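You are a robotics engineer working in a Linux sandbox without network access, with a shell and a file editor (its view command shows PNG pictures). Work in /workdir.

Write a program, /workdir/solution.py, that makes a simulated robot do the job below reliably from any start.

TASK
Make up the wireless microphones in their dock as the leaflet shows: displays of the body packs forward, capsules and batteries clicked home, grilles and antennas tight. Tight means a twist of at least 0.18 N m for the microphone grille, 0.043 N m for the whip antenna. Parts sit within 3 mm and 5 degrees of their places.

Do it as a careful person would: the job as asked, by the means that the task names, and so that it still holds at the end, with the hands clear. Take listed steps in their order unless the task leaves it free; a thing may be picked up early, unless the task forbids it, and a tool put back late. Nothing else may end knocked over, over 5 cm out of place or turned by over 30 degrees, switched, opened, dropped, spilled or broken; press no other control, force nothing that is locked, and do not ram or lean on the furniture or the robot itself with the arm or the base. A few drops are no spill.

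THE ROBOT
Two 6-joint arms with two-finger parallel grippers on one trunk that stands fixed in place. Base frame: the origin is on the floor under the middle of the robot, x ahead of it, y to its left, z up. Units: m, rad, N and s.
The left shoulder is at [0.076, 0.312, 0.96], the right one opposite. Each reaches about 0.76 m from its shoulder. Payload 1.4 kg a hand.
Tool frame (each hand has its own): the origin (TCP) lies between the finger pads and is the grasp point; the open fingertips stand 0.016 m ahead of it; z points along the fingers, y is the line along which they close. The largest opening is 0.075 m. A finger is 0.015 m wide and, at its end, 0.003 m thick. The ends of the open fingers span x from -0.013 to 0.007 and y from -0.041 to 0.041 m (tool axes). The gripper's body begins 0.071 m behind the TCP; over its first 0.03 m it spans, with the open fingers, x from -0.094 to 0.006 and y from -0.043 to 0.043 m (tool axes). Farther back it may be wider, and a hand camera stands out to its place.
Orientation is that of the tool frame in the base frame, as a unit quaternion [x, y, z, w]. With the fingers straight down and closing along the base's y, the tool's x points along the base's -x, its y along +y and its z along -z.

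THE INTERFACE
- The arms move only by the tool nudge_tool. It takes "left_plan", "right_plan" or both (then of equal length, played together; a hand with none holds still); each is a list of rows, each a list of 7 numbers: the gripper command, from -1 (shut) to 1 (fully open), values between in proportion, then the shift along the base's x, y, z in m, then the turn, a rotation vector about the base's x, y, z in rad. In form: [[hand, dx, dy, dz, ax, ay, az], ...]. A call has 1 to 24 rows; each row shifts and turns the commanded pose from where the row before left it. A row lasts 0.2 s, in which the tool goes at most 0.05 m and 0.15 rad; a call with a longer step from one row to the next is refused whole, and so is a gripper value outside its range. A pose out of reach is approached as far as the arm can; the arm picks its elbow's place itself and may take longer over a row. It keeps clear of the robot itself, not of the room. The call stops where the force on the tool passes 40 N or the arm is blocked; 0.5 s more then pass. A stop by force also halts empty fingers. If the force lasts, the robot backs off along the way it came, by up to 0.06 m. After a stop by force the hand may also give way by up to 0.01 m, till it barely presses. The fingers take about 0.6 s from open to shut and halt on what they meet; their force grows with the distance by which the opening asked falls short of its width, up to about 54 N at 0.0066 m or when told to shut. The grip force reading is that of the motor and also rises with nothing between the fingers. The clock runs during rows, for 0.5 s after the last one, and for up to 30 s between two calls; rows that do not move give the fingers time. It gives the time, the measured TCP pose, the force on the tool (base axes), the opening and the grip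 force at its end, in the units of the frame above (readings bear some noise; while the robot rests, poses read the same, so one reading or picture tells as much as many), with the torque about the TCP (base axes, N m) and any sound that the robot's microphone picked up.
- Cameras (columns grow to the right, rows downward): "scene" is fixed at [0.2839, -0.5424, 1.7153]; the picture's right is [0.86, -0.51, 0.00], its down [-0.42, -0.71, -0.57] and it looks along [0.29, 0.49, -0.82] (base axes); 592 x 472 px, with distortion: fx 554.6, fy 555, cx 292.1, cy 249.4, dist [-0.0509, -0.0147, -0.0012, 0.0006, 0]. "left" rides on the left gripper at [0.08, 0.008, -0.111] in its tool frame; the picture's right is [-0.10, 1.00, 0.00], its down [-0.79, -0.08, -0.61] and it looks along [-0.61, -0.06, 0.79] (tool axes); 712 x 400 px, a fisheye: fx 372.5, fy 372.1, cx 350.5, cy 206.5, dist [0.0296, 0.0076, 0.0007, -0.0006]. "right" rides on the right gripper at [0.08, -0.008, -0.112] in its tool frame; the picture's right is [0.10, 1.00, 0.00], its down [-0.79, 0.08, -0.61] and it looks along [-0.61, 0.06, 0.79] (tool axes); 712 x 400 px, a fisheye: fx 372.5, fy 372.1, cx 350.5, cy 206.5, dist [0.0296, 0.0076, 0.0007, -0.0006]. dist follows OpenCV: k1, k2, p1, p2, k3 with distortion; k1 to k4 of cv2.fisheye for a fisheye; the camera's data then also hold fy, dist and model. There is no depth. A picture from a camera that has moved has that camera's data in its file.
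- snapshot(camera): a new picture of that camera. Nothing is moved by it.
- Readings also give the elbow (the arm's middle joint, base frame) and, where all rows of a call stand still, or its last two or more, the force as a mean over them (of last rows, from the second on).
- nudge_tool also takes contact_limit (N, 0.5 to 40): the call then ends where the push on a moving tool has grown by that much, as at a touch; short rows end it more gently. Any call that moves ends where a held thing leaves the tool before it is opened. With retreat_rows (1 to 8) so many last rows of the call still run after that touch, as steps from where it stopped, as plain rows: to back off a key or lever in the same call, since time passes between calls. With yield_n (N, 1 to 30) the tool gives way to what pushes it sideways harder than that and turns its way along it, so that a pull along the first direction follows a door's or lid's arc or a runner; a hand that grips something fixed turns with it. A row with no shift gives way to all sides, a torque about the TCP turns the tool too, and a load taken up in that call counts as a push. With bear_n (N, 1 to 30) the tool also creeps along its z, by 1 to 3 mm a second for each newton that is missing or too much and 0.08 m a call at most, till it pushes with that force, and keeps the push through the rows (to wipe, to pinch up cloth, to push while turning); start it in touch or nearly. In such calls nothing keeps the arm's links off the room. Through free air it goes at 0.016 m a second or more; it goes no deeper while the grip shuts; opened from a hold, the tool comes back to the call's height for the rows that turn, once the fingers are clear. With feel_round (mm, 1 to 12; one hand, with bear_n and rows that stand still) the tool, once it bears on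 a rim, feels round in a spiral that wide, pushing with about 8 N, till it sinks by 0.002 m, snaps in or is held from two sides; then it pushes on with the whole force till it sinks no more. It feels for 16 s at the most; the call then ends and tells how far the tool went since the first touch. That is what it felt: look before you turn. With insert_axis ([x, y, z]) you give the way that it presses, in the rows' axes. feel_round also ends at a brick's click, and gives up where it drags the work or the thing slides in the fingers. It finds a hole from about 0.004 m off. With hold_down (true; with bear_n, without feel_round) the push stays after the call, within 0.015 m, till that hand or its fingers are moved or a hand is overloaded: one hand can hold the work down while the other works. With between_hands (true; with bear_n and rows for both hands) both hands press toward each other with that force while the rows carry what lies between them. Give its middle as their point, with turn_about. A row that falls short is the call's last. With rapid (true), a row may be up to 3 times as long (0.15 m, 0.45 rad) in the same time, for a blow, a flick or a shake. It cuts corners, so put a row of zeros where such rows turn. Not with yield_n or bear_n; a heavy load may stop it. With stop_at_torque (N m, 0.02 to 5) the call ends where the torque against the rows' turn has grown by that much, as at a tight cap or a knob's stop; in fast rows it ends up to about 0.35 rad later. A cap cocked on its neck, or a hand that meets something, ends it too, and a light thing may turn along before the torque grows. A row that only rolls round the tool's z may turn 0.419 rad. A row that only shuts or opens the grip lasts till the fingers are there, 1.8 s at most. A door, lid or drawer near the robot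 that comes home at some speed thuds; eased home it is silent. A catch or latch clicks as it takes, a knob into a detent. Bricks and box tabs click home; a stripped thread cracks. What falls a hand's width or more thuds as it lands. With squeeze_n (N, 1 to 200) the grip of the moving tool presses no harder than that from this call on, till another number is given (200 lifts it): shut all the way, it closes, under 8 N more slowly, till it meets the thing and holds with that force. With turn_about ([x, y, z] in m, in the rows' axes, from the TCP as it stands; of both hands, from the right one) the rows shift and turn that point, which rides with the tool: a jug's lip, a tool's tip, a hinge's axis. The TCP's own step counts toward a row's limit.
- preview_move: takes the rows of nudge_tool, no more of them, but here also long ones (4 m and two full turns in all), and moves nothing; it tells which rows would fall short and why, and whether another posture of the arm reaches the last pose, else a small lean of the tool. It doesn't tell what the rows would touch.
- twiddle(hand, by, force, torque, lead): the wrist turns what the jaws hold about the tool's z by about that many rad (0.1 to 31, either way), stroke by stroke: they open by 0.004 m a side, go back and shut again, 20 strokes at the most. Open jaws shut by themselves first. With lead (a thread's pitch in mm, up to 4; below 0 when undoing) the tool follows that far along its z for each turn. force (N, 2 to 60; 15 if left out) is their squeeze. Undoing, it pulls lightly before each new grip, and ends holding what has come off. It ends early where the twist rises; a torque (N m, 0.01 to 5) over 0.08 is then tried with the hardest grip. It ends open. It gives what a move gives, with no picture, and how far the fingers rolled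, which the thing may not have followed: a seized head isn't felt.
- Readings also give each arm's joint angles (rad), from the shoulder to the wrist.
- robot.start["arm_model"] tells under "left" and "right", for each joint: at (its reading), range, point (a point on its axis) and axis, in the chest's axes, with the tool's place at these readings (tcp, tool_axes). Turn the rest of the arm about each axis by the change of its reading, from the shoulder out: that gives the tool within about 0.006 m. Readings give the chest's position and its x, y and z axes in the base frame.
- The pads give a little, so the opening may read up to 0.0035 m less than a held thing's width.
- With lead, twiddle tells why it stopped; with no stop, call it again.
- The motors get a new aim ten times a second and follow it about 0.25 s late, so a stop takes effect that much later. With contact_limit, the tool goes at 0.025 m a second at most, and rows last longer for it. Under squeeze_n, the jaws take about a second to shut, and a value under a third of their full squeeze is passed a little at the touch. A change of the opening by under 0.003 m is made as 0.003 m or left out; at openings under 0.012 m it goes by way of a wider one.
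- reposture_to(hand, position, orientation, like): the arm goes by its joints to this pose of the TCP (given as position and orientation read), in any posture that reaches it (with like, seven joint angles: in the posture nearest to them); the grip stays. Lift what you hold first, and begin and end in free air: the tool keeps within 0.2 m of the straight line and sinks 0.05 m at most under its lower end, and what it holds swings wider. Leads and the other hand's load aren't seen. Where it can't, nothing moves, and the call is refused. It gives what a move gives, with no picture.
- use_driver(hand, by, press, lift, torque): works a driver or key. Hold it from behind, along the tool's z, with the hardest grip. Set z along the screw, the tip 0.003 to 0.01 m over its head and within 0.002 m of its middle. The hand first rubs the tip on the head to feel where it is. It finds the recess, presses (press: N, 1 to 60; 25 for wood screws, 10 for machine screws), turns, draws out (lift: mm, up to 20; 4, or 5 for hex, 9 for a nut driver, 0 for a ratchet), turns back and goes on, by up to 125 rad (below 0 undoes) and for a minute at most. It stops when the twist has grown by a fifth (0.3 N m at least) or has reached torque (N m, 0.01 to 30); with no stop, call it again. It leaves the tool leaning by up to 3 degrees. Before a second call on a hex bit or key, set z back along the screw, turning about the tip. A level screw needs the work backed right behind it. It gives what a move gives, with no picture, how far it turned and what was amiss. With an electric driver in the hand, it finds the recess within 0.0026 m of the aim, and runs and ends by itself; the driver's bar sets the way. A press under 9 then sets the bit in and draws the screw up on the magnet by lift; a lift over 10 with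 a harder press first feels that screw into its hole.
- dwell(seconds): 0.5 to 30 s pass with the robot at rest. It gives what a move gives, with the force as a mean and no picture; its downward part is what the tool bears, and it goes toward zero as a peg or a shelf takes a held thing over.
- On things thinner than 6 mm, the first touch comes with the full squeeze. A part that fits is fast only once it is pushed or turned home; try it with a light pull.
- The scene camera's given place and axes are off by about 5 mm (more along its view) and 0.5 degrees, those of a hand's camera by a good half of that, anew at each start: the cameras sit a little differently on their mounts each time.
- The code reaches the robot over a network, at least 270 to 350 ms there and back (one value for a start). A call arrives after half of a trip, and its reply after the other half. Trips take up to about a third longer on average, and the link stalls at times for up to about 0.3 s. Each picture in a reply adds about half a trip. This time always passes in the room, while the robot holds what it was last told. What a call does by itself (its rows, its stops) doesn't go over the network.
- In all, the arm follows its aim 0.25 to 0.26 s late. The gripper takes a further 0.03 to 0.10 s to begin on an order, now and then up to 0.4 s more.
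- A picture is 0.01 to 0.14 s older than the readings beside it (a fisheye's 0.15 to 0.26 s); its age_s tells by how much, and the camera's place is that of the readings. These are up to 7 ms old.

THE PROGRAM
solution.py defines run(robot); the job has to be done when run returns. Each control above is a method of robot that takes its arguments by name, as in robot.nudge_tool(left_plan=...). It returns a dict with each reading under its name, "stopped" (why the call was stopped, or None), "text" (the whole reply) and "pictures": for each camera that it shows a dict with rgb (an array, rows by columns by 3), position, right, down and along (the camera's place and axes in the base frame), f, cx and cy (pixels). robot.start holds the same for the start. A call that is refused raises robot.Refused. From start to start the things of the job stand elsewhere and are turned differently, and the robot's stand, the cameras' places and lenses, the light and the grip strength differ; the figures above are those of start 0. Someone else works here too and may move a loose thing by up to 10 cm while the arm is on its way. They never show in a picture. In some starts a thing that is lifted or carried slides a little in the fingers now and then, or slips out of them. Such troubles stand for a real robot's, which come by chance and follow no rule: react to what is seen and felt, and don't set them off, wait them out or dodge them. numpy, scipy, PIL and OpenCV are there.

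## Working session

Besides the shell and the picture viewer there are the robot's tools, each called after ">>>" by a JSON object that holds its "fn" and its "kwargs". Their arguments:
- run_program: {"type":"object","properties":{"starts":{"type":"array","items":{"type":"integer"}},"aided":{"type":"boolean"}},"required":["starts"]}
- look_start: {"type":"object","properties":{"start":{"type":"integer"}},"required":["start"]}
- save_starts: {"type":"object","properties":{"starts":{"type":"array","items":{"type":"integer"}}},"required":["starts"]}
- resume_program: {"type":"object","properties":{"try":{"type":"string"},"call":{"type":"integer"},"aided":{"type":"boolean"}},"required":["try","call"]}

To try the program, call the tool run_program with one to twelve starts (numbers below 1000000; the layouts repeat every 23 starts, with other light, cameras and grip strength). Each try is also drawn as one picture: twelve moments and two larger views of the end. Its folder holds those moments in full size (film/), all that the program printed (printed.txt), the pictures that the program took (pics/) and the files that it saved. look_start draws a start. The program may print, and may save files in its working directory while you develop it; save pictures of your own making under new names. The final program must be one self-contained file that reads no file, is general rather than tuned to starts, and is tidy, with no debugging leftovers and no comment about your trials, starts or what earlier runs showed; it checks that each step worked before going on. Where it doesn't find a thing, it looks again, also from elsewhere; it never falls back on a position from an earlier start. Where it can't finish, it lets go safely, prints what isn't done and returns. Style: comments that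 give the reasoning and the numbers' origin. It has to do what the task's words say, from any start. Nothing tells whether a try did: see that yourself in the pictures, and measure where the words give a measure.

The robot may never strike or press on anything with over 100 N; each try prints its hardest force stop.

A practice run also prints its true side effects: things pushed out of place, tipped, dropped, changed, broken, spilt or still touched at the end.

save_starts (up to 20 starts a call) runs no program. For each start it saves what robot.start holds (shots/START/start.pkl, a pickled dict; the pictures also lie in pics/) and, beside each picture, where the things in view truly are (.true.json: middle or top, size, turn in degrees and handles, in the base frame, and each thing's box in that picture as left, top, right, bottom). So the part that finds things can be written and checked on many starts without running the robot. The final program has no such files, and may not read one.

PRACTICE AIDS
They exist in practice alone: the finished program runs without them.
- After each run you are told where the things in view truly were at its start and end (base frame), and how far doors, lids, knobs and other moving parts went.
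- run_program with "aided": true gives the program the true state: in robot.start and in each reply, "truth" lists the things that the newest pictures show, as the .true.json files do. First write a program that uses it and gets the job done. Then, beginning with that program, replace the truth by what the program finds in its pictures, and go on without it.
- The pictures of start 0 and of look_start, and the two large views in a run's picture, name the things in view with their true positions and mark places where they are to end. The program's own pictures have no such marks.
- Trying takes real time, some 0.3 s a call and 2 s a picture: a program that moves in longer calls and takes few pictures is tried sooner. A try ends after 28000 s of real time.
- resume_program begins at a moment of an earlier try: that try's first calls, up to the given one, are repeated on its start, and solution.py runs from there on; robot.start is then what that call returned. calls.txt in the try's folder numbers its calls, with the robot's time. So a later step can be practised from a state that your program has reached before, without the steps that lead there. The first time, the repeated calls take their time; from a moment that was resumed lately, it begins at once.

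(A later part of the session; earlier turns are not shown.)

View /workdir/start0/pics/000_scene.png

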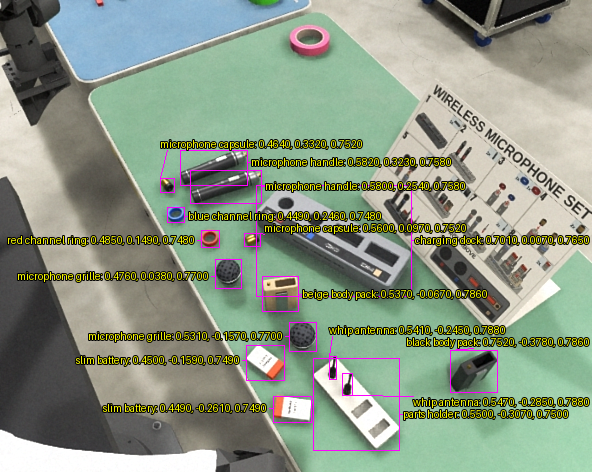

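```bash
cd /workdir && cp -r src dev/src_ctx7 && cat > /tmp/e1.py <<'EOF'
import sys; sys.path.insert(0,'/workdir/dev')
from ed import *
edit('src/d_arm.py',
("""PLAY = spread_of(0.5, 0.1)  # what the arm's error model leaves unexplained
""","""PLAY = spread_of(0.5, 0.1)  # what the arm's error model leaves unexplained
# Postures of the left arm; the right one's are their mirror images. At home it is out of the scene
# camera's sight and above the leaflet; from the overviews its camera covers its half of the table.
HOME = np.array([0.8, -0.2, 1.7, 1.3, 0.0, 0.0])
OVERVIEWS = np.array([[-0.6, 0.2, 1.6, 1.2, 0.8, 1.6], [-0.4, -0.2, 1.8, 1.2, 0.2, 1.8],
                      [-0.7, 0.0, 1.55, 1.3, 0.0, 0.0], [0.3, 0.4, 1.1, 1.3, 0.4, 1.8]])
MIRROR = {'left': np.ones(6), 'right': np.array([-1, 1, 1, 1, -1, -1])}
"""),
("""        self.home = self.goal = self.command = self.q
""","""        self.home, self.goal, self.command = HOME * MIRROR[side], self.q, self.q
"""),
("""            reply = self.robot.nudge_tool(**{self.side + '_plan': rows[first:first + 24]}, **options)
""","""            try:
                reply = self.robot.nudge_tool(**{self.side + '_plan': rows[first:first + 24]}, **options)
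            except self.robot.Refused as refusal:
                self.lose_aim()
                raise Trouble('the %s arm refused a move: %s' % (self.side, refusal)) from refusal
"""))
edit('src/e_world.py',
("""    def viewpoints(self""",'''    def places(self, thing):
        """Poses in which a thing could be put down: the roomiest spot in each tile of the table, turned all ways."""
        shape, apart = thing.shape, {t: t.shape.distance(place(inverse(t.T), CELLS + 0.008 * UP)) for t in self.things}
        table = (self.bare | (apart.pop(thing) < 0.015)).astype(np.uint8)
        free = np.min([(cv2.distanceTransform(table, cv2.DIST_L2, 5) - 1) * CELL, *apart.values()], 0)
        reach = np.hypot(CELLS[..., 0] - BASE['left'][0], np.abs(CELLS[..., 1]) - BASE['left'][1])
        worth = np.where((reach < 0.62) & (CELLS[..., 0] > 0.24) & (np.abs(CELLS[..., 1]) < 0.6), free, 0)
        poses = []
        for _ in range(24):
            spot = CELLS.reshape(-1, 3)[np.argmax(np.minimum(worth, shape.radius + 0.03) - 0.01 * np.abs(CELLS[..., 1]))]
            worth[np.linalg.norm(CELLS - spot, axis=-1) < 0.1] = 0
            for rest in RESTS.get(shape, [UPRIGHT]):
                headings = np.arange(0, 1 if shape in ROUND and rest is UPRIGHT else 360, 20) * DEG
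                turned = resting(shape, rest, spot, headings)
                column, row = np.rint((place(turned, shape.skin) - CELLS[0, 0]) / CELL).astype(int).T[:2]
                poses += list(turned[free[row, column].min(0) > 0.012])
        return poses

    def viewpoints(self'''))
edit('src/g_skills.py',
("""        length, share = self.world.look(arm).get(thing, (0, 0))
        if length < 8 or share < 0.45:
""","""        was = thing.T
        length, share = self.world.look(arm).get(thing, (0, 0))
        if length < 8 or share < 0.45 or np.linalg.norm(gap(thing.T, was) / spread_of(25, 25)) > 1:
"""),
("""            self.unload(arm)
            self.world.forget(thing)
""","""            self.unload(arm)
            thing.hang_on(None, RESTING)
            thing.fell = True
            self.world.forget(thing)
"""),
("""        shape = thing.shape
        return [Station(self.world, thing, resting(shape, rest, xy, heading), grasps=grasps, toll=1.2)
                for xy in self.world.free_spots(thing) for rest in RESTS.get(shape, [UPRIGHT])
                for heading in ([0] if shape in ROUND and rest is UPRIGHT else np.arange(0, 360, 20) * DEG)]
""","""        return [Station(self.world, thing, T, grasps=grasps, toll=1.2) for T in self.world.places(thing)]
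"""),
("""    def go_and_view(self""",'''    def tour(self, arm, scatter, till_found):
        """Look over an arm's half of the table from its overviews, or from postures scattered round them."""
        world = self.world
        for q in OVERVIEWS * MIRROR[arm.side] + scatter * world.rng.uniform(-1, 1, OVERVIEWS.shape):
            if till_found and not world.lost:
                break
            route = joint_room(q) > 0.05 and world.room(arm, q[None], arm.width)[0] > 0.025 and world.route(arm, q)
            if route:
                arm.follow(route)
                world.look(arm)
        self.park(arm)

    def take_stock(self, everywhere=False):
        """Look with the scene camera, then with the hands' from ever other places, till nothing is missing."""
        world = self.world
        for arm in world.arms:
            self.park(arm)
        world.look()
        for scatter in (0, 0.2, 0.3):
            side = np.mean([thing.middle[1] for thing in world.lost] or [0])
            for arm in world.arms[::1 if side >= 0 else -1]:
                self.tour(arm, scatter, till_found=scatter or not everywhere)

    def go_and_view(self'''))
between('src/i_job.py','    def work(self):',None,'''    def attend_to(self, seat):
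        """Make a few attempts at a seat. What has gone astray might stand in the way, so it is sought first."""
        world = self.world
        for _ in range(ATTEMPTS):
            print('== %s  t=%.0f' % (seat.name, self.world.robot.t))  # DEV
            try:
                if set(world.lost) - self.missing or not (seat.part or self.loose(seat)):
                    self.take_stock(everywhere=not world.bare.any())
                    self.missing = set(world.lost)
                self.complete(seat)
                seat.done = True
                checkpoint(self.world.robot, self)  # DEV
                return
            except Trouble as trouble:
                print('%s: %s' % (seat.name, trouble))
                self.clear_hands()

    def work(self):
        for seat in self.seats:
            if not seat.done and (seat is self.dock or seat.below.done):
                self.attend_to(seat)
        self.clear_hands()
        for seat in self.seats:
            if not seat.done:
                print('not done:', seat.name)
''')
edit('src/i_job.py',
("""        self.seats = (handles + pair(""","""        self.seats = ([self.dock] + handles + pair("""),
("""(-8.8, 0, 33.6)))
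""","""(-8.8, 0, 33.6)))
        self.missing = set()  # what a whole search has not found

    def loose(self, seat):
        return [thing for thing in self.world.all(seat.shape) if thing.seat is None]
"""),
("sorted(self.loose(seat.shape),","sorted(self.loose(seat),"),
("""        if seat.part is None:
            seat.clicked""","""        if not (seat.part or self.loose(seat)) or (seat.below and not seat.below.part):
            raise Trouble('it is nowhere to be seen')
        if seat is self.dock:
            self.world.all(DOCK)[0].seat = seat
            return
        if seat.part is None:
            seat.clicked"""))
EOF
python3 /tmp/e1.py && cat > dev/full.py <<'EOF'
def run(robot):
    job = Job(Spy(robot)); job.work()
    builtins.print('t=%.0f calls=%d looks=%d undone=%s' % (job.world.robot.t, job.world.robot.n, LOOKS[0], [s.name for s in job.seats if not s.done]))
EOF
cat > dev/feas.py <<'EOF'
# offline plan feasibility from a replayed survey: python3 dev/feas.py starts...
from fnd import *
for n in sys.argv[1:]:
    w=replay(n); job=Job(w.robot); job.world=w; t0=time.time()
    for s in job.seats: s.world=w
    for a in w.arms: a.q=a.goal=a.home
    w.all(DOCK)[0].seat=job.dock; out=[]
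    for seat in job.seats[1:]:
        loose=sorted([t for t in w.all(seat.shape) if t.seat is None],key=lambda t:np.linalg.norm(t.middle-seat.at(0)[:3,3]))
        tag=seat.name[2]+seat.shape.name[:3]
        if not loose: thing=Thing(w.estimate,seat.shape); w.things.append(thing); s='unseen'
        else:
            thing,legs=next(((t,l) for t in loose for l in [job.plan(t,seat)] if l),(loose[0],None))
            if legs: s=''.join('LR'[l[0]] for l in legs)+'%.0f'%max(max(l[2].best()[l[0],l[1]],l[3].best()[l[0],l[1]]) for l in legs)
            else: s='NONE(pick %d seat %d stops %d)'%(np.isfinite(Station(w,thing,thing.T,gap=RELEASE_GAP).check().best()).sum(),np.isfinite(seat.station(thing).check().best()).sum(),len(w.places(thing)))
            if legs and seat.shape is CAPSULE:
                a,g,_,e=legs[-1]; s+='/%.0fN'%hardest_push(w.arms[a].side,e.q[a,0,e.cost[a,:,g].argmin(),g],np.zeros(3))
        for c in w.things:
            if c.parent is thing: c.hang_on(None,RESTING)
        thing.seat=seat; thing.rest_on(seat.below.part,seat.home,seat.fit.play)
        if seat.shape in TURNING:
            sw=min((Swings(w,a,thing.T,TURNING[seat.shape]).widest() for a in w.arms),key=lambda s:s[0]); s+='/sw%.0f'%((sw[3]-sw[2])/DEG) if sw[0]<NO else '/NOSWING'
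        if seat.shape is GRILLE:
            p=plan_pair(w,thing.parent,thing,thing.parent.T,w.arms); s+='/p%.0f'%p[0]+(':%.0f'%((p[3][3]-p[3][2])/DEG) if p[0]<NO else '')
        if seat.shape is BATTERY:
            st=Station(w,thing,seat.at(0),.045,0,PRESSES[BATTERY],pushing=True).check()
            a,v,g=np.unravel_index(st.cost.argmin(),st.cost.shape); s+='/pr%.0f:%.0fN'%(st.cost.min(),hardest_push(w.arms[a].side,st.q[a,0,v,g],FINGER_EDGE))
        out.append(tag+' '+s)
    print('L%d'%(int(n)%23),'%.0fs'%(time.time()-t0),' | '.join(out),flush=True)
EOF
export OPENBLAS_NUM_THREADS=1; python3 dev/feas.py 23 26 2>&1 | grep -v "^   register" | tail
```

```text
23 8s rms 0.8 lost [] off []
L0 30s 1han LL2 | 2han LL2 | 1red L1 | 2blu L2 | 1cap LL2/30N | 2cap L2/29N | 1gri L1/sw100/p4:85 | 2gri L2/sw55/p8:15 | 3bla RR2 | 4bei RR2 | 3ant NONE(pick 37 seat 24 stops 282)/sw65 | 4ant NONE(pick 40 seat 18 stops 282)/sw60 | 3bat R2/pr3:22N | 4bat RR2/pr4:20N
26 18s rms 0.8 lost [] off []
L3 26s 1han L2 | 2han LL2 | 1red L1 | 2blu L1 | 1cap L3/30N | 2cap L2/31N | 1gri R1/sw95/p5:50 | 2gri L1/sw90/p6:25 | 3bla RL2 | 4bei RL2 | 3ant L1/sw95 | 4ant L1/sw100 | 3bat L2/pr1:30N | 4bat RL3/pr1:29N
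```

```bash
cd /workdir
dev/build.sh dev/full.py
```

```text
(no output)
```

>>> {"fn": "run_program", "kwargs": {"starts": [49,40], "aided": true}}

```text
start 49: the program ran to its end; ended at 1584 s after 675 calls; force stops 0; side effects: none; picture: runs/040_start49/film.png
truly, at the start (base frame, m): charging dock middle [0.642, 0.121, 0.765], turned 86.0 degrees; microphone handle middle [0.46, 0.366, 0.758], turned -86.0 degrees; red channel ring middle [0.51, 0.25, 0.748], turned 64.0 degrees; microphone handle middle [0.556, 0.433, 0.758], turned -90.0 degrees; blue channel ring middle [0.404, 0.129, 0.748], turned -90.0 degrees; black body pack middle [0.47, -0.362, 0.786], turned 95.0 degrees; beige body pack middle [0.506, -0.11, 0.786], turned -92.0 degrees; microphone capsule middle [0.36, 0.279, 0.752], turned 128.0 degrees; microphone grille middle [0.501, 0.149, 0.77], turned -154.0 degrees; microphone capsule middle [0.638, -0.118, 0.752], turned -93.0 degrees; microphone grille middle [0.512, 0.039, 0.77], turned -79.0 degrees; whip antenna middle [0.43, -0.126, 0.788], turned -90.0 degrees; slim battery middle [0.373, 0.039, 0.749], turned -54.0 degrees; whip antenna middle [0.43, -0.166, 0.788], turned -90.0 degrees; slim battery middle [0.352, -0.103, 0.749], turned -136.0 degrees; parts holder middle [0.43, -0.188, 0.75], turned -90.0 degrees
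truly, at the end (base frame, m): charging dock middle [0.642, 0.121, 0.765], turned 86.0 degrees; microphone handle middle [0.626, 0.0, 0.834], turned 46.0 degrees; red channel ring middle [0.626, 0.0, 0.893], turned 153.0 degrees; microphone handle middle [0.632, 0.076, 0.834], turned -20.0 degrees; blue channel ring middle [0.632, 0.075, 0.893], turned -37.0 degrees; black body pack middle [0.47, -0.362, 0.786], turned 95.0 degrees; beige body pack middle [0.506, -0.11, 0.786], turned -92.0 degrees; microphone grille middle [0.632, 0.076, 0.927], turned -66.0 degrees; microphone capsule middle [0.638, -0.118, 0.752], turned -93.0 degrees; microphone grille middle [0.626, 0.0, 0.927], turned 27.0 degrees; whip antenna middle [0.43, -0.126, 0.788], turned -90.0 degrees; slim battery middle [0.373, 0.039, 0.749], turned -54.0 degrees; whip antenna middle [0.43, -0.166, 0.788], turned -90.0 degrees; slim battery middle [0.352, -0.103, 0.749], turned -136.0 degrees; leaflet middle [0.844, 0.214, 0.875], turned -83.0 degrees; parts holder middle [0.43, -0.188, 0.75], turned -90.0 degrees
t=1584 calls=675 looks=126 undone=['CH2 capsule', 'CH2 grille', 'CH3 black pack', 'CH4 beige pack', 'CH3 antenna', 'CH4 antenna', 'CH3 battery', 'CH4 battery']

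start 40: the program ran to its end; ended at 3103 s after 1443 calls; force stops 0; side effects: none; picture: runs/040_start40/film.png
truly, at the start (base frame, m): charging dock middle [0.605, -0.018, 0.765], turned -88.0 degrees; microphone handle middle [0.477, 0.207, 0.758], turned -93.0 degrees; red channel ring middle [0.472, -0.031, 0.748], turned -81.0 degrees; microphone handle middle [0.658, 0.235, 0.758], turned -102.0 degrees; blue channel ring middle [0.409, 0.045, 0.748], turned 44.0 degrees; black body pack middle [0.696, -0.288, 0.786], turned -70.0 degrees; beige body pack middle [0.439, -0.49, 0.786], turned 59.0 degrees; microphone capsule middle [0.484, 0.026, 0.752], turned 101.0 degrees; microphone grille middle [0.455, -0.103, 0.77], turned -102.0 degrees; microphone capsule middle [0.458, 0.137, 0.752], turned 41.0 degrees; microphone grille middle [0.598, -0.286, 0.77], turned -166.0 degrees; whip antenna middle [0.489, -0.281, 0.788], turned -90.0 degrees; slim battery middle [0.422, -0.199, 0.749], turned -32.0 degrees; whip antenna middle [0.488, -0.321, 0.788], turned -90.0 degrees; slim battery middle [0.69, -0.389, 0.749], turned 143.0 degrees; parts holder middle [0.488, -0.343, 0.75], turned -90.0 degrees
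truly, at the end (base frame, m): charging dock middle [0.605, -0.018, 0.765], turned -88.0 degrees; microphone handle middle [0.611, 0.028, 0.834], turned -109.0 degrees; red channel ring middle [0.609, 0.104, 0.893], turned -69.0 degrees; microphone handle middle [0.609, 0.104, 0.834], turned -115.0 degrees; blue channel ring middle [0.612, 0.029, 0.893], turned 34.0 degrees; black body pack middle [0.615, -0.047, 0.796], turned -88.0 degrees; beige body pack middle [0.619, -0.129, 0.796], turned -90.0 degrees; microphone capsule middle [0.485, 0.022, 0.753], turned 19.0 degrees; microphone grille middle [0.609, 0.104, 0.927], turned 66.0 degrees; microphone grille middle [0.532, -0.53, 0.77], turned -78.0 degrees; whip antenna middle [0.58, -0.105, 0.794], turned -60.0 degrees; slim battery middle [0.613, -0.038, 0.842], turned 92.0 degrees; whip antenna middle [0.617, -0.151, 0.876], turned -68.0 degrees; slim battery middle [0.69, -0.389, 0.749], turned 143.0 degrees; parts holder middle [0.488, -0.343, 0.75], turned -90.0 degrees
t=3103 calls=1443 looks=401 undone=['CH2 capsule', 'CH1 grille', 'CH2 grille', 'CH3 antenna', 'CH3 battery', 'CH4 battery']
```

```bash
cd /workdir && grep -v "^   \(look\|register\|stroke sq\|hop\|set in\|lowered\|seen\|press [0-9]\)" runs/040_start49/dbg.txt | cut -c1-220 | head -90
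```

```text
== the dock  t=0
CHECKPOINT 23
== CH1 handle  t=61
  legs [('left', 90, 5, 0.6, 1.6)]
   result [0.1 0.2 0.1] true handle c=[0.626, 0.0, 0.834] z=[0.752, 0.915] yaw -75.0 tilt 0; est-true [-1.3 -1.5 -0.3]
CHECKPOINT 49
== CH2 handle  t=104
  legs [('left', 110, 3, 0.4, 1.6), ('left', 80, 3, 1.7, 1.3)]
  legs [('left', 80, 3, 0.5, 1.3)]
   result [0.5 0.6 0.3] true handle c=[0.631, 0.075, 0.834] z=[0.752, 0.915] yaw -95.0 tilt 0; est-true [-2.4  0.2 -0.8]
CHECKPOINT 159
== CH1 red ring  t=262
  legs [('left', 50, 2, 1.1, 1.3)]
   result [ 0.  -0.1  0.1] true red ring c=[0.626, -0.001, 0.893] z=[0.887, 0.899] yaw 31.0 tilt 0; est-true [-2.9  0.3 -1.3]
CHECKPOINT 191
== CH2 blue ring  t=313
  legs [('left', 50, 2, 1.1, 1.2)]
   result [ 0.1 -0.2  0.1] true blue ring c=[0.631, 0.075, 0.893] z=[0.887, 0.899] yaw -112.0 tilt 0; est-true [-2.3  0.4 -1. ]
CHECKPOINT 219
== CH1 capsule  t=364
  legs [('left', 55, 2, 1.9, 1.4)]
   [255] heard: snap
   result [0.1 0.3 0. ] true capsule c=[0.626, 0.0, 0.921] z=[0.908, 0.934] yaw -174.0 tilt 0; est-true [-3.2 -0.2 -1.1]
CHECKPOINT 259
== CH2 capsule  t=435
CH2 capsule: no grasp brings a capsule to its place
== CH2 capsule  t=449
CH2 capsule: no grasp brings a capsule to its place
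== CH2 capsule  t=449
CH2 capsule: no grasp brings a capsule to its place
== CH2 capsule  t=449
CH2 capsule: no grasp brings a capsule to its place
== CH2 capsule  t=449
CH2 capsule: no grasp brings a capsule to its place
== CH2 capsule  t=449
CH2 capsule: no grasp brings a capsule to its place
== CH1 grille  t=449
  legs [('right', 55, 0, 0.4, 1.1)]
   [293] 
CH1 grille: the right arm did not get where it was sent
== CH1 grille  t=526
   strokes right tilt 65 cost 2.6 [315. 410. 360.]
   pair cost 4.7
   strokes left tilt 70 cost 3.6 [255. 300. 300.]
   result [ 0.2 -0.5  0.6] true grille c=[0.626, -0.001, 0.927] z=[0.899, 0.955] yaw 27.0 tilt 0; est-true [ 0.3  1.3 -1. ]
CHECKPOINT 415
== CH2 grille  t=881
  legs [('left', 55, 0, 0.4, 1.1)]
   strokes left tilt 65 cost 2.9 [310. 395. 365.]
   pair cost 4.8
   strokes left tilt 40 cost 3.7 [345. 385. 365.]
   [556] 
CH2 grille: the left arm did not get where it was sent
   [601] 
   [602] 
no clear way for the right arm
no clear way for the right arm
no clear way for the right arm
== CH2 grille  t=1356
   pair cost 3.7
   [604] 
   [605] 
CH2 grille: the left arm did not get where it was sent
   [606] 
   [607] 
no clear way for the right arm
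no clear way for the right arm
no clear way for the right arm
== CH2 grille  t=1368
   pair cost 3.7
   [608] 
   [609] 
CH2 grille: the left arm did not get where it was sent
   [610] 
   [611] 
no clear way for the right arm
no clear way for the right arm
no clear way for the right arm
== CH2 grille  t=1379
   pair cost 3.7
   [612] 
   [613] 
CH2 grille: the left arm did not get where it was sent
   [614] 
   [615] 
no clear way for the right arm
no clear way for the right arm
no clear way for the right arm
== CH2 grille  t=1391
   pair cost 3.7
```

```bash
cd /workdir && for r in runs/040_start49 runs/040_start40; do ls -l --time-style=+%T $r | awk '{print $6,$7}' | tr '\n' ';' | cut -c1-700; echo; ls -l --time-style=+%T $r/ov/001.jpg | awk '{print $6}'; du -sh $r; done; df -h /workdir | tail -1; grep "look" runs/040_start40/dbg.txt | awk '{s+=$5} END {print NR, s}'; sed -n '/\[293\]/,+3p' runs/040_start49/dbg.txt | cut -c1-200; sed -n '292,295p' runs/040_start49/calls.txt | cut -c1-300
```

```text
 ;00:00:00 calls.txt;22:57:15 ck159.pkl;22:58:02 ck191.pkl;22:58:53 ck219.pkl;22:53:34 ck23.pkl;23:00:08 ck259.pkl;23:10:13 ck415.pkl;22:54:22 ck49.pkl;23:28:09 dbg.txt;23:28:35 film;00:00:00 film.png;23:18:45 ov;23:18:44 pics;23:28:09 printed.txt;22:52:47 solution.py;

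22:52:55
226M	runs/040_start49
 ;00:00:00 calls.txt;22:55:58 ck110.pkl;23:35:17 ck1146.pkl;23:46:08 ck1363.pkl;22:56:44 ck137.pkl;22:57:33 ck168.pkl;22:58:45 ck207.pkl;22:53:33 ck23.pkl;23:21:02 ck692.pkl;22:55:00 ck76.pkl;23:48:57 dbg.txt;23:49:49 film;00:00:00 film.png;23:48:44 ov;23:48:43 pics;23:48:57 printed.txt;22:52:47 solution.py;

22:52:55
634M	runs/040_start40
/dev/vda        252G  3.5G   78G   5% /
401 245.3
   [293] 
CH1 grille: the right arm did not get where it was sent
== CH1 grille  t=526
   strokes right tilt 65 cost 2.6 [315. 410. 360.]
292 510.3 s nudge_tool
293 512.0 s nudge_tool
294 517.8 s nudge_tool
295 520.6 s nudge_tool
```

```bash
cd /workdir && grep -v "^   \(look\|register\|stroke sq\|hop\|set in\|lowered\|seen\|press [0-9]\)" runs/040_start40/dbg.txt | grep -v CHECKP | cut -c1-170 | sed 's/ true .*est-true/ e-t/' | head -120
```

```text
== the dock  t=0
== CH1 handle  t=60
  legs [('left', 120, 1, 0.5, 1.7), ('left', 75, 3, 1.7, 1.2)]
  legs [('left', 75, 3, 0.5, 1.2)]
   result [0.2 0.2 0.5] e-t [-5.1  3.2 -0.5]
== CH2 handle  t=144
  legs [('left', 80, 1, 1.1, 1.3)]
   result [0.3 0.3 0.1] e-t [-4.   3.1 -0.4]
== CH1 red ring  t=208
  legs [('left', 50, 2, 1.1, 1.2)]
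   result [ 0.1 -0.   0. ] e-t [-5.3  2.9 -0.1]
== CH2 blue ring  t=257
  legs [('right', 50, 2, 1.0, 1.3)]
   result [ 0.1 -0.   0.1] e-t [-4.8  0.9  0.1]
== CH1 capsule  t=309
  legs [('left', 80, 2, 0.5, 1.6)]
   [203] heard: snap
   result [0.1 0.2 0. ] e-t [-5.  -0.8  0.2]
== CH2 capsule  t=378
  legs [('left', -74, 2, 0.4, 1.6), ('right', 75, 2, 1.6, 1.5)]
CH2 capsule: the capsule is not where it was thought to be
== CH2 capsule  t=410
  legs [('left', -74, 2, 0.4, 1.6), ('right', 75, 2, 1.6, 1.5)]
CH2 capsule: no place to put the capsule down
no place to put the capsule down
no place to put the capsule down
no place to put the capsule down
== CH2 capsule  t=436
  legs [('left', -29, 1, 0.3, 1.4), ('left', 45, 4, 1.2, 0.3)]
CH2 capsule: the capsule is not where it was thought to be
the capsule is not where it was thought to be
the capsule is not where it was thought to be
the capsule is not where it was thought to be
== CH2 capsule  t=453
  legs [('left', -89, 2, 0.2, 1.3), ('left', 70, 2, 1.7, 0.6)]
CH2 capsule: the capsule is not where it was thought to be
the capsule is not where it was thought to be
the capsule is not where it was thought to be
the capsule is not where it was thought to be
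== CH2 capsule  t=468
  legs [('left', 70, 0, 1.0, 0.8)]
CH2 capsule: the capsule is not where it was thought to be
the capsule is not where it was thought to be
the capsule is not where it was thought to be
the capsule is not where it was thought to be
== CH2 capsule  t=483
  legs [('left', 70, 0, 0.3, 0.8)]
CH2 capsule: the capsule is not where it was thought to be
the capsule is not where it was thought to be
the capsule is not where it was thought to be
the capsule is not where it was thought to be
== CH1 grille  t=497
  legs [('left', 55, 0, 0.4, 1.0)]
   strokes left tilt 50 cost 2.5 [310. 410. 360.]
   pair cost 4.9
   strokes left tilt 30 cost 4.0 [345. 380. 360.]
   [375] 
   [376] 
   [377] 
   [378] 
CH1 grille: the fingers did not get round the grille
the left arm did not get where it was sent
== CH1 grille  t=863
   pair cost 4.8
   strokes left tilt 30 cost 3.8 [345. 380. 360.]
CH1 grille: the left arm did not get where it was sent
== CH1 grille  t=908
   pair cost 4.7
   strokes left tilt 30 cost 3.8 [345. 380. 360.]
CH1 grille: the left arm did not get where it was sent
== CH1 grille  t=955
   pair cost 4.5
   strokes left tilt 30 cost 3.6 [345. 385. 360.]
CH1 grille: the left arm did not get where it was sent
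== CH1 grille  t=999
   pair cost 4.5
   strokes left tilt 30 cost 3.5 [345. 385. 360.]
CH1 grille: the left arm did not get where it was sent
== CH1 grille  t=1044
   pair cost 4.4
   strokes left tilt 30 cost 3.5 [345. 385. 360.]
CH1 grille: the left arm did not get where it was sent
== CH2 grille  t=1091
  legs [('right', 55, 0, 0.6, 1.2)]
CH2 grille: the left arm did not get where it was sent
== CH2 grille  t=1147
  legs [('right', 55, 0, 0.7, 1.2)]
CH2 grille: the left arm did not get where it was sent
== CH2 grille  t=1203
  legs [('right', 55, 0, 0.8, 1.2)]
CH2 grille: the left arm did not get where it was sent
== CH2 grille  t=1268
  legs [('right', 50, 0, 0.4, 1.4)]
CH2 grille: the left arm did not get where it was sent
== CH2 grille  t=1325
  legs [('right', 55, 0, 0.7, 1.1)]
CH2 grille: the left arm did not get where it was sent
== CH2 grille  t=1388
  legs [('right', 50, 0, 0.4, 1.4)]
CH2 grille: the left arm did not get where it was sent
== CH3 black pack  t=1448
  legs [('right', 70, 0, 0.7, 1.4)]
CH3 black pack: the left arm did not get where it was sent
   [644] 
== CH3 black pack  t=1513
  legs [('right', 70, 0, 0.4, 1.4)]
   result [0.4 0.3 0.7] e-t [-1.7  3.1  0.4]
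== CH4 beige pack  t=1574
  legs [('right', 10, 8, 0.6, 1.7), ('right', 60, 0, 1.9, 1.4)]
  legs [('right', 60, 0, 0.7, 1.4)]
CH4 beige pack: the beige pack is not where it was thought to be
== CH4 beige pack  t=1704
  legs [('right', 65, 2, 0.5, 1.3)]
CH4 beige pack: the beige pack is not where it was thought to be
== CH4 beige pack  t=1793
  legs [('right', 65, 2, 0.5, 1.3)]
CH4 beige pack: the beige pack is not where it was thought to be
== CH4 beige pack  t=1908
  legs [('right', 65, 2, 0.5, 1.3)]
CH4 beige pack: the beige pack is not where it was thought to be
```

```bash
cd /workdir && sed -n '121,200p' <(grep -v "^   \(look\|register\|stroke sq\|hop\|set in\|lowered\|seen\|press [0-9]\)" runs/040_start40/dbg.txt | grep -v CHECKP | cut -c1-150 | sed 's/ true .*est-true/ e-t/' | uniq); grep -rh "short" runs/0[0-3]*/dbg.txt runs/0[0-3]*/printed.txt 2>/dev/null | cut -c1-330 | sort | uniq | head -8; ls runs/*/log.pkl | tr '\n' ' '
```

```text
CH3 antenna: the left arm did not get where it was sent
no place to put the antenna down
== CH3 antenna  t=2417
  legs [('right', 70, 0, 0.0, 0.2)]
CH3 antenna: the antenna is not where it was thought to be
the antenna is not where it was thought to be
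== CH3 antenna  t=2427
  legs [('right', 60, 0, 0.0, 0.2)]
CH3 antenna: the antenna is not where it was thought to be
the antenna is not where it was thought to be
== CH3 antenna  t=2435
  legs [('right', 60, 0, 0.0, 0.2)]
CH3 antenna: the antenna is not where it was thought to be
the antenna is not where it was thought to be
== CH3 antenna  t=2441
  legs [('right', 50, 0, 0.1, 0.2)]
CH3 antenna: the antenna is not where it was thought to be
the antenna is not where it was thought to be
== CH3 antenna  t=2448
  legs [('right', 50, 0, 0.0, 0.2)]
CH3 antenna: the antenna is not where it was thought to be
the antenna is not where it was thought to be
== CH4 antenna  t=2454
  legs [('right', 55, 4, 0.8, 0.9)]
CH4 antenna: the antenna is not where it was thought to be
the antenna is not where it was thought to be
== CH4 antenna  t=2476
  legs [('right', 55, 4, 0.7, 0.9)]
CH4 antenna: the antenna is not where it was thought to be
the antenna is not where it was thought to be
== CH4 antenna  t=2499
  legs [('right', 55, 4, 0.7, 0.9)]
CH4 antenna: the antenna is not where it was thought to be
the antenna is not where it was thought to be
== CH4 antenna  t=2522
  legs [('right', 55, 4, 0.7, 0.9)]
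CH4 antenna: the antenna is not where it was thought to be
the antenna is not where it was thought to be
== CH4 antenna  t=2545
  legs [('right', 55, 4, 0.8, 0.9)]
CH4 antenna: the antenna is not where it was thought to be
the antenna is not where it was thought to be
== CH4 antenna  t=2568
  legs [('right', 55, 4, 0.8, 0.9)]
   strokes right tilt 55 cost 2.4 [330. 430. 380.]
   result [ 0.1 -0.8  0.4] e-t [-0.5  2.8  3.6]
== CH3 battery  t=2916
  legs [('right', -89, 5, 0.6, 1.8), ('right', 90, 5, 1.8, 2.4)]
  legs [('right', 90, 5, 0.6, 2.3)]
CH3 battery: the battery is not where it was thought to be
== CH3 battery  t=3030
   press with right tilt 45 cost 1.0
CH3 battery: the battery is not where it was thought to be
== CH3 battery  t=3048
   press with right tilt 45 cost 1.0
CH3 battery: the battery is not where it was thought to be
== CH3 battery  t=3062
   press with right tilt 45 cost 1.0
CH3 battery: the battery is not where it was thought to be
== CH3 battery  t=3075
   press with right tilt 45 cost 1.0
CH3 battery: the battery is not where it was thought to be
== CH3 battery  t=3089
   press with right tilt 45 cost 1.0
CH3 battery: the battery is not where it was thought to be
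== CH4 battery  t=3103
CH4 battery: no grasp brings a battery to its place
== CH4 battery  t=3103
CH4 battery: no grasp brings a battery to its place
== CH4 battery  t=3103
CH4 battery: no grasp brings a battery to its place
== CH4 battery  t=3103
CH4 battery: no grasp brings a battery to its place
== CH4 battery  t=3103
CH4 battery: no grasp brings a battery to its place
== CH4 battery  t=3103
CH4 battery: no grasp brings a battery to its place
not done: CH2 capsule
not done: CH1 grille
not done: CH2 grille
0 5 step 10.0 fing-palm -7 fing-finger 4 fing-strut 9 | left hand would fall short: row 5, 6, 7, 8, 9, 10, 11, 12, 13, 14, 15, 16, 17, 18, 19, 20, 21, 22, 23, 24 (row 5: the arm would me
1 8 step 8.1 fing-finger -12 palm-palm -8 palm-motor -7 | right hand would fall short: row 8, 9, 10, 11, 12, 13, 14, 15, 16, 17, 18, 19, 20, 21, 22, 23, 24 (row 8: the arm would meet the o
10 6 step 7.6 fing-palm -8 fing-finger -3 fing-strut 4 | left hand would fall short: row 6, 7, 8, 9, 10, 11, 12, 13, 14, 15, 16, 17, 18, 19, 20, 21, 22, 23, 24 (row 6: the arm would meet 
11 7 step 7.0 palm-finger -7 strut-finger -4 strut-finger -4 | right hand would fall short: row 7, 8, 9, 10, 11, 12, 13, 14, 15, 16, 17, 18, 19, 20, 21, 22, 23, 24 (row 7: the arm would meet th
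12 8 step 6.9 fing-finger -11 fing-palm -9 palm-palm -3 | left hand would fall short: row 8, 9, 10, 11, 12, 13, 14, 15, 16, 17, 18, 19, 20, 21, 22, 23, 24 (row 8: the arm would meet the ot
13 9 step 6.5 wrist-finger -11 palm-finger -10 motor-finger -9 | right hand would fall short: row 9, 10, 11, 12, 13, 14, 15, 16, 17, 18, 19, 20, 21, 22, 23, 24 (row 9: the arm would meet the othe
14 8 step 7.1 fing-cam -4 fing-finger -2 palm-cam 0 | left hand would fall short: row 8, 9, 10, 11, 12, 13, 14, 15, 16, 17, 18, 19, 20, 21, 22, 23, 24 (row 8: the arm would meet the ot
15 6 step 8.9 fing-finger -9 palm-finger -9 wrist-finger -6 | right hand would fall short: row 6, 7, 8, 9, 10, 11, 12, 13, 14, 15, 16, 17, 18, 19, 20, 21, 22, 23, 24 (row 6: the arm would meet
runs/007_start0/log.pkl runs/007_start17/log.pkl runs/008_start17/log.pkl runs/009_start17/log.pkl runs/011_start17/log.pkl runs/012_start17/log.pkl runs/013_start17/log.pkl runs/014_start17/log.pkl runs/016_start17/log.pkl 
```

```bash
cd /workdir && awk '/== CH2 capsule  t=378/,/== CH2 capsule  t=453/' runs/040_start40/dbg.txt | cut -c1-150; awk '/== CH4 beige pack  t=1574/,/== CH4 beige pack  t=1793/' runs/040_start40/dbg.txt | cut -c1-170 | tail -32; cat dev/t9.py
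```

```text
== CH2 capsule  t=378
   look 65 [211] scene 0.4s  +capsule
  legs [('left', -74, 2, 0.4, 1.6), ('right', 75, 2, 1.6, 1.5)]
   look 66 [214] left 0.8s  
CH2 capsule: the capsule is not where it was thought to be
== CH2 capsule  t=410
  legs [('left', -74, 2, 0.4, 1.6), ('right', 75, 2, 1.6, 1.5)]
   look 67 [217] left 0.6s  
   look 68 [219] left 0.1s  
   look 69 [227] left 0.2s  
CH2 capsule: no place to put the capsule down
   look 70 [228] left 0.1s  
no place to put the capsule down
   look 71 [229] left 0.1s  
no place to put the capsule down
   look 72 [230] left 0.1s  
no place to put the capsule down
== CH2 capsule  t=436
  legs [('left', -29, 1, 0.3, 1.4), ('left', 45, 4, 1.2, 0.3)]
   look 73 [233] left 0.8s poor:capsule 61/0.33 
CH2 capsule: the capsule is not where it was thought to be
   look 74 [234] left 0.8s poor:capsule 60/0.30 
the capsule is not where it was thought to be
   look 75 [235] left 0.9s poor:capsule 60/0.38 
the capsule is not where it was thought to be
   look 76 [236] left 0.9s poor:capsule 59/0.36 
the capsule is not where it was thought to be
== CH2 capsule  t=453
   register 185 of 464, 4 of 9, doubt 6
   look 194 [746] right 0.3s  
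CH4 beige pack: the beige pack is not where it was thought to be
   look 195 [749] right 0.6s  
   look 196 [751] right 0.9s poor:capsule 19/0.26 
   look 197 [758] right 0.7s poor:capsule 17/0.19 
== CH4 beige pack  t=1704
  legs [('right', 65, 2, 0.5, 1.3)]
   look 198 [762] right 0.6s poor:capsule 14/0.16 
   look 199 [764] right 0.8s poor:capsule 19/0.28 
   look 200 [770] right 0.8s poor:beige pack 235/0.56, capsule 21/0.36 
   look 201 [772] right 0.6s poor:beige pack 285/0.60 
   look 202 [775] left 0.9s poor:capsule 61/0.33 
   look 203 [777] left 0.9s poor:capsule 70/0.33 
   register 156 of 357, 2 of 8, doubt 13
   look 204 [778] right 1.0s poor:beige pack 288/0.55, capsule 70/0.31 
   hop [0. 0.] lined up [  1.1   0.7   2.3  -8.2 -24.7 -30. ] beige (619 -128 834 y-88 t2)
   set in [  1.    0.8  -3.3  -9.2 -24.8 -28.5] beige (619 -128 829 y-88 t2)
   lowered 0 [  2.3   0.7  14.1  -9.6 -20.3 -17.2] beige (620 -128 811 y-88 t3)
   lowered 2 [  2.2   0.1  12.3  -8.6 -18.5 -18.8] beige (620 -128 810 y-88 t3)
   lowered 5 [ -2.2  -2.1  -1.8 -11.6   5.5 -24. ] beige (619 -130 797 y-87 t1)
   look 205 [791] left 0.9s poor:beige pack 39/0.50, capsule 63/0.33 
   register 151 of 434, 2 of 10, doubt 6
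   look 206 [792] right 0.4s  
   seen [ -1.   -3.6  -0.  -41.6  11.4 -33.7] beige (619 -130 797 y-87 t1) dock(605 -18 765 y-88 t0)
   register 142 of 383, 3 of 9, doubt 6
   look 207 [794] right 0.3s  
CH4 beige pack: the beige pack is not where it was thought to be
   look 208 [797] right 0.8s  
   look 209 [799] right 0.1s  
   look 210 [805] right 0.1s  
== CH4 beige pack  t=1793
from crops import *
import sys
# t9.py size idx:name ... raw enlarged crops (no overlay)
d=sorted(glob.glob(f'runs/{sys.argv[1]}*'))[-1]; size=int(sys.argv[3]); cols=int(sys.argv[2]); ims=[]
for a in sys.argv[4:]:
    i,name=a.split(':'); e=pickle.load(open(f'{d}/ov/{int(i):03d}.pkl','rb')); v=View(e['picture'],e['T']); B=bodies_of(e)
    k=min([k for k,(s,T) in enumerate(B) if s.name.startswith(name)],key=lambda k:np.linalg.norm(place(B[k][1],B[k][0].centre)-v.eye))
    ims.append(crop(e,k,size))
while len(ims)%cols: ims.append(0*ims[0])
cv2.imwrite('view/a.png',np.vstack([np.hstack(ims[i:i+cols]) for i in range(0,len(ims),cols)])[...,::-1])
```

```bash
cd /workdir && cat dev/ovs.py; python3 dev/ovs.py 040_start40 3 0.42 1 66 67 68 69 73 200 201 204 206 2>&1 | tail -3
```

```text
import sys,glob,cv2,numpy as np
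# ovs.py RUN cols scale crop|- idx...
d=sorted(glob.glob(f'runs/{sys.argv[1]}*'))[-1]; cols=int(sys.argv[2]); sc=float(sys.argv[3]); ims=[]
for k in sys.argv[5:]:
    im=cv2.imread(f'{d}/ov/{int(k):03d}.jpg')
    if sys.argv[4]!='-': x0,y0,x1,y1=[2*int(v) for v in sys.argv[4].split(',')]; im=im[y0:y1,x0:x1]
    im=cv2.resize(im,None,fx=sc/2,fy=sc/2,interpolation=cv2.INTER_AREA); cv2.putText(im,k,(3,15),0,.6,(0,255,255),2); ims.append(im)
while len(ims)%cols: ims.append(0*ims[0])
cv2.imwrite('view/a.png',np.vstack([np.hstack(ims[i:i+cols]) for i in range(0,len(ims),cols)]))
    if sys.argv[4]!='-': x0,y0,x1,y1=[2*int(v) for v in sys.argv[4].split(',')]; im=im[y0:y1,x0:x1]
                         ^^^^^^^^^^^
ValueError: not enough values to unpack (expected 4, got 1)
```

View /workdir/view/a.png

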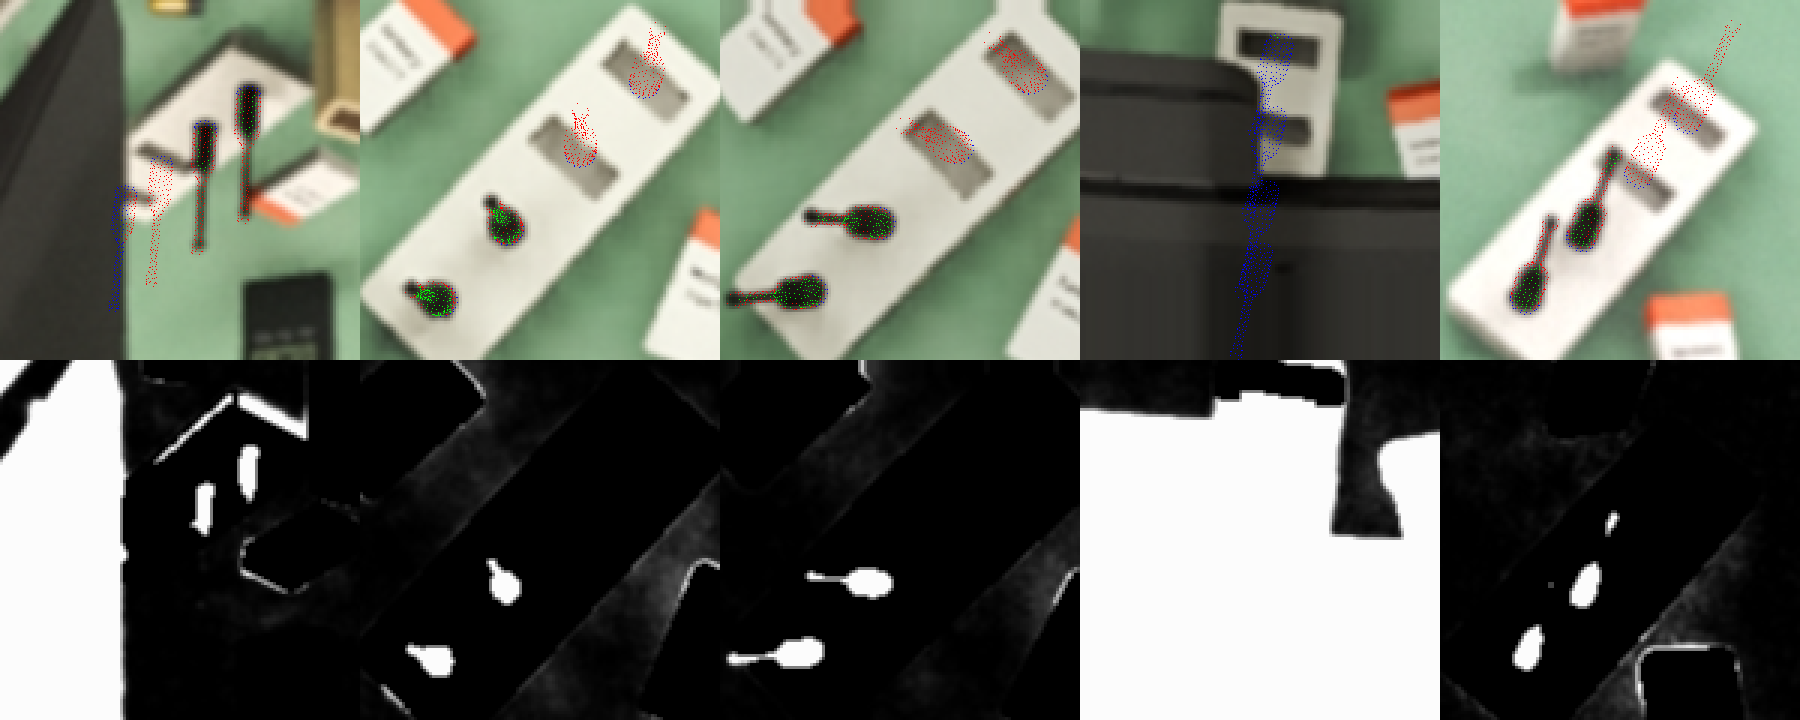

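```bash
cd /workdir && python3 dev/ovs.py 040_start40 3 0.75 - 66 67 68 69 73 200 201 204 206
```

```text
(no output)
```

View /workdir/view/a.png

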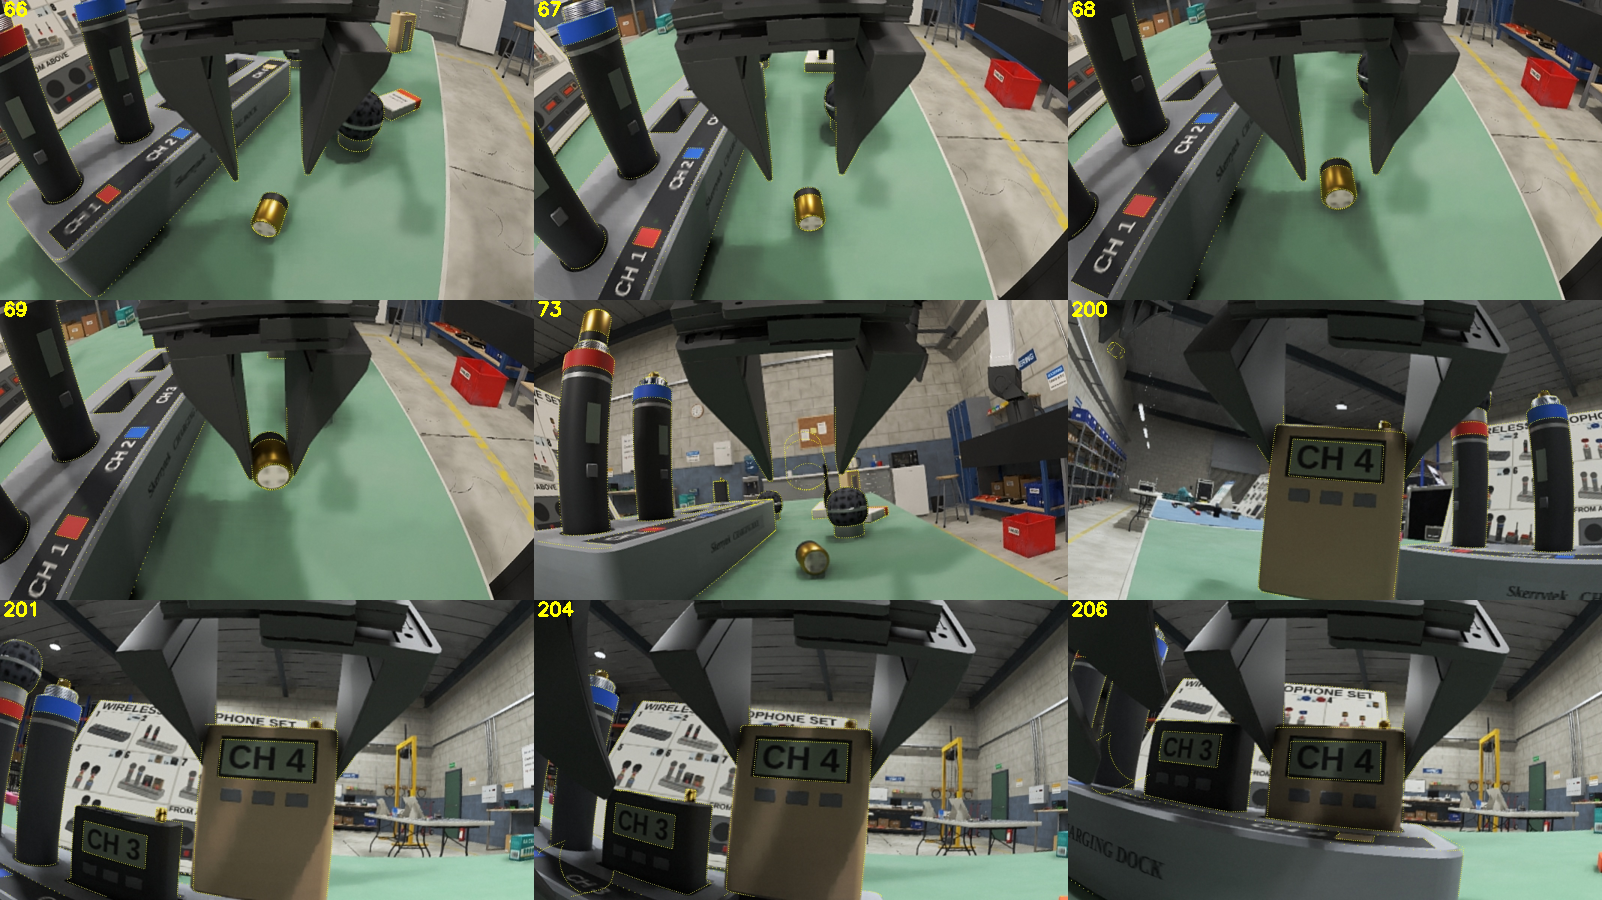

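```bash
cd /workdir && awk '/== CH3 antenna/ && !s {s=1} s' runs/040_start40/dbg.txt | head -150 | grep -v "look.*s  $" | cut -c1-140 | awk '/== CH3 antenna  t=2427/{exit} {print}' | grep -v "^   register" | sed 's/, capsule [0-9/.]*//; s/poor:capsule [0-9/.]* *$//' | grep -v "s  *$" | head -50; echo; awk '/== CH3 battery  t=2916/,/== CH3 battery  t=3048/' runs/040_start40/dbg.txt | tail -22 | cut -c1-150
```

```text
== CH3 antenna  t=2361
  legs [('right', 55, 4, 0.8, 0.9)]
CH3 antenna: the left arm did not get where it was sent
no place to put the antenna down
no place to put the antenna down
no place to put the antenna down
== CH3 antenna  t=2417
  legs [('right', 70, 0, 0.0, 0.2)]
   look 317 [1169] right 0.6s poor:antenna 98/0.24 
CH3 antenna: the antenna is not where it was thought to be
   look 318 [1170] right 0.8s poor:antenna 98/0.30 
the antenna is not where it was thought to be
   look 319 [1171] right 0.8s poor:antenna 73/0.21 
the antenna is not where it was thought to be
   look 320 [1172] right 0.7s poor:antenna 97/0.39 
the antenna is not where it was thought to be

   look 389 [1400] right 0.3s poor:antenna 18/0.44 
   look 390 [1403] right 0.7s  
   register 230 of 388, 7 of 14, doubt 5
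   look 391 [1405] left 1.2s poor:capsule 73/0.30, antenna 25/0.33 
   look 392 [1409] left 1.0s poor:capsule 77/0.36, antenna 27/0.44 
   register 325 of 466, 8 of 9, doubt 10
   look 393 [1410] right 1.2s poor:capsule 49/0.32, antenna 13/0.30 
   hop [0. 0.] lined up [ 1.1  0.5  6.9 -4.7  3.8 -6.3] batter(614 -38 872 y92 t1)
   set in [ -0.3  -0.2  -5.8 -12.2  13.4  -2.3] batter(613 -38 859 y92 t2)
   lowered 0 [ 0.6  0.6  0.9  3.9 -3.3 -1. ] batter(614 -38 854 y92 t1)
   look 394 [1415] left 1.0s poor:capsule 86/0.28, antenna 28/0.31 
   register 308 of 474, 6 of 9, doubt 5
   look 395 [1416] right 1.3s poor:capsule 50/0.42, antenna 12/0.41 
   seen [  0.6   0.6   1.6   5.4 -21.7  -4.4] batter(614 -37 854 y92 t1) black (616 -47 797 y-88 t0)
   register 303 of 448, 8 of 10, doubt 7
   look 396 [1419] right 1.3s poor:battery 74/0.43, capsule 54/0.44, antenna 26/0.30 
CH3 battery: the battery is not where it was thought to be
== CH3 battery  t=3030
   press with right tilt 45 cost 1.0
   look 397 [1426] right 0.8s poor:battery 88/0.26, antenna 54/0.52 
CH3 battery: the battery is not where it was thought to be
== CH3 battery  t=3048
```

```bash
cd /workdir && python3 dev/ovs.py 040_start40 2 1.1 150,60,560,400 395 396 397 394
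```

```text
(no output)
```

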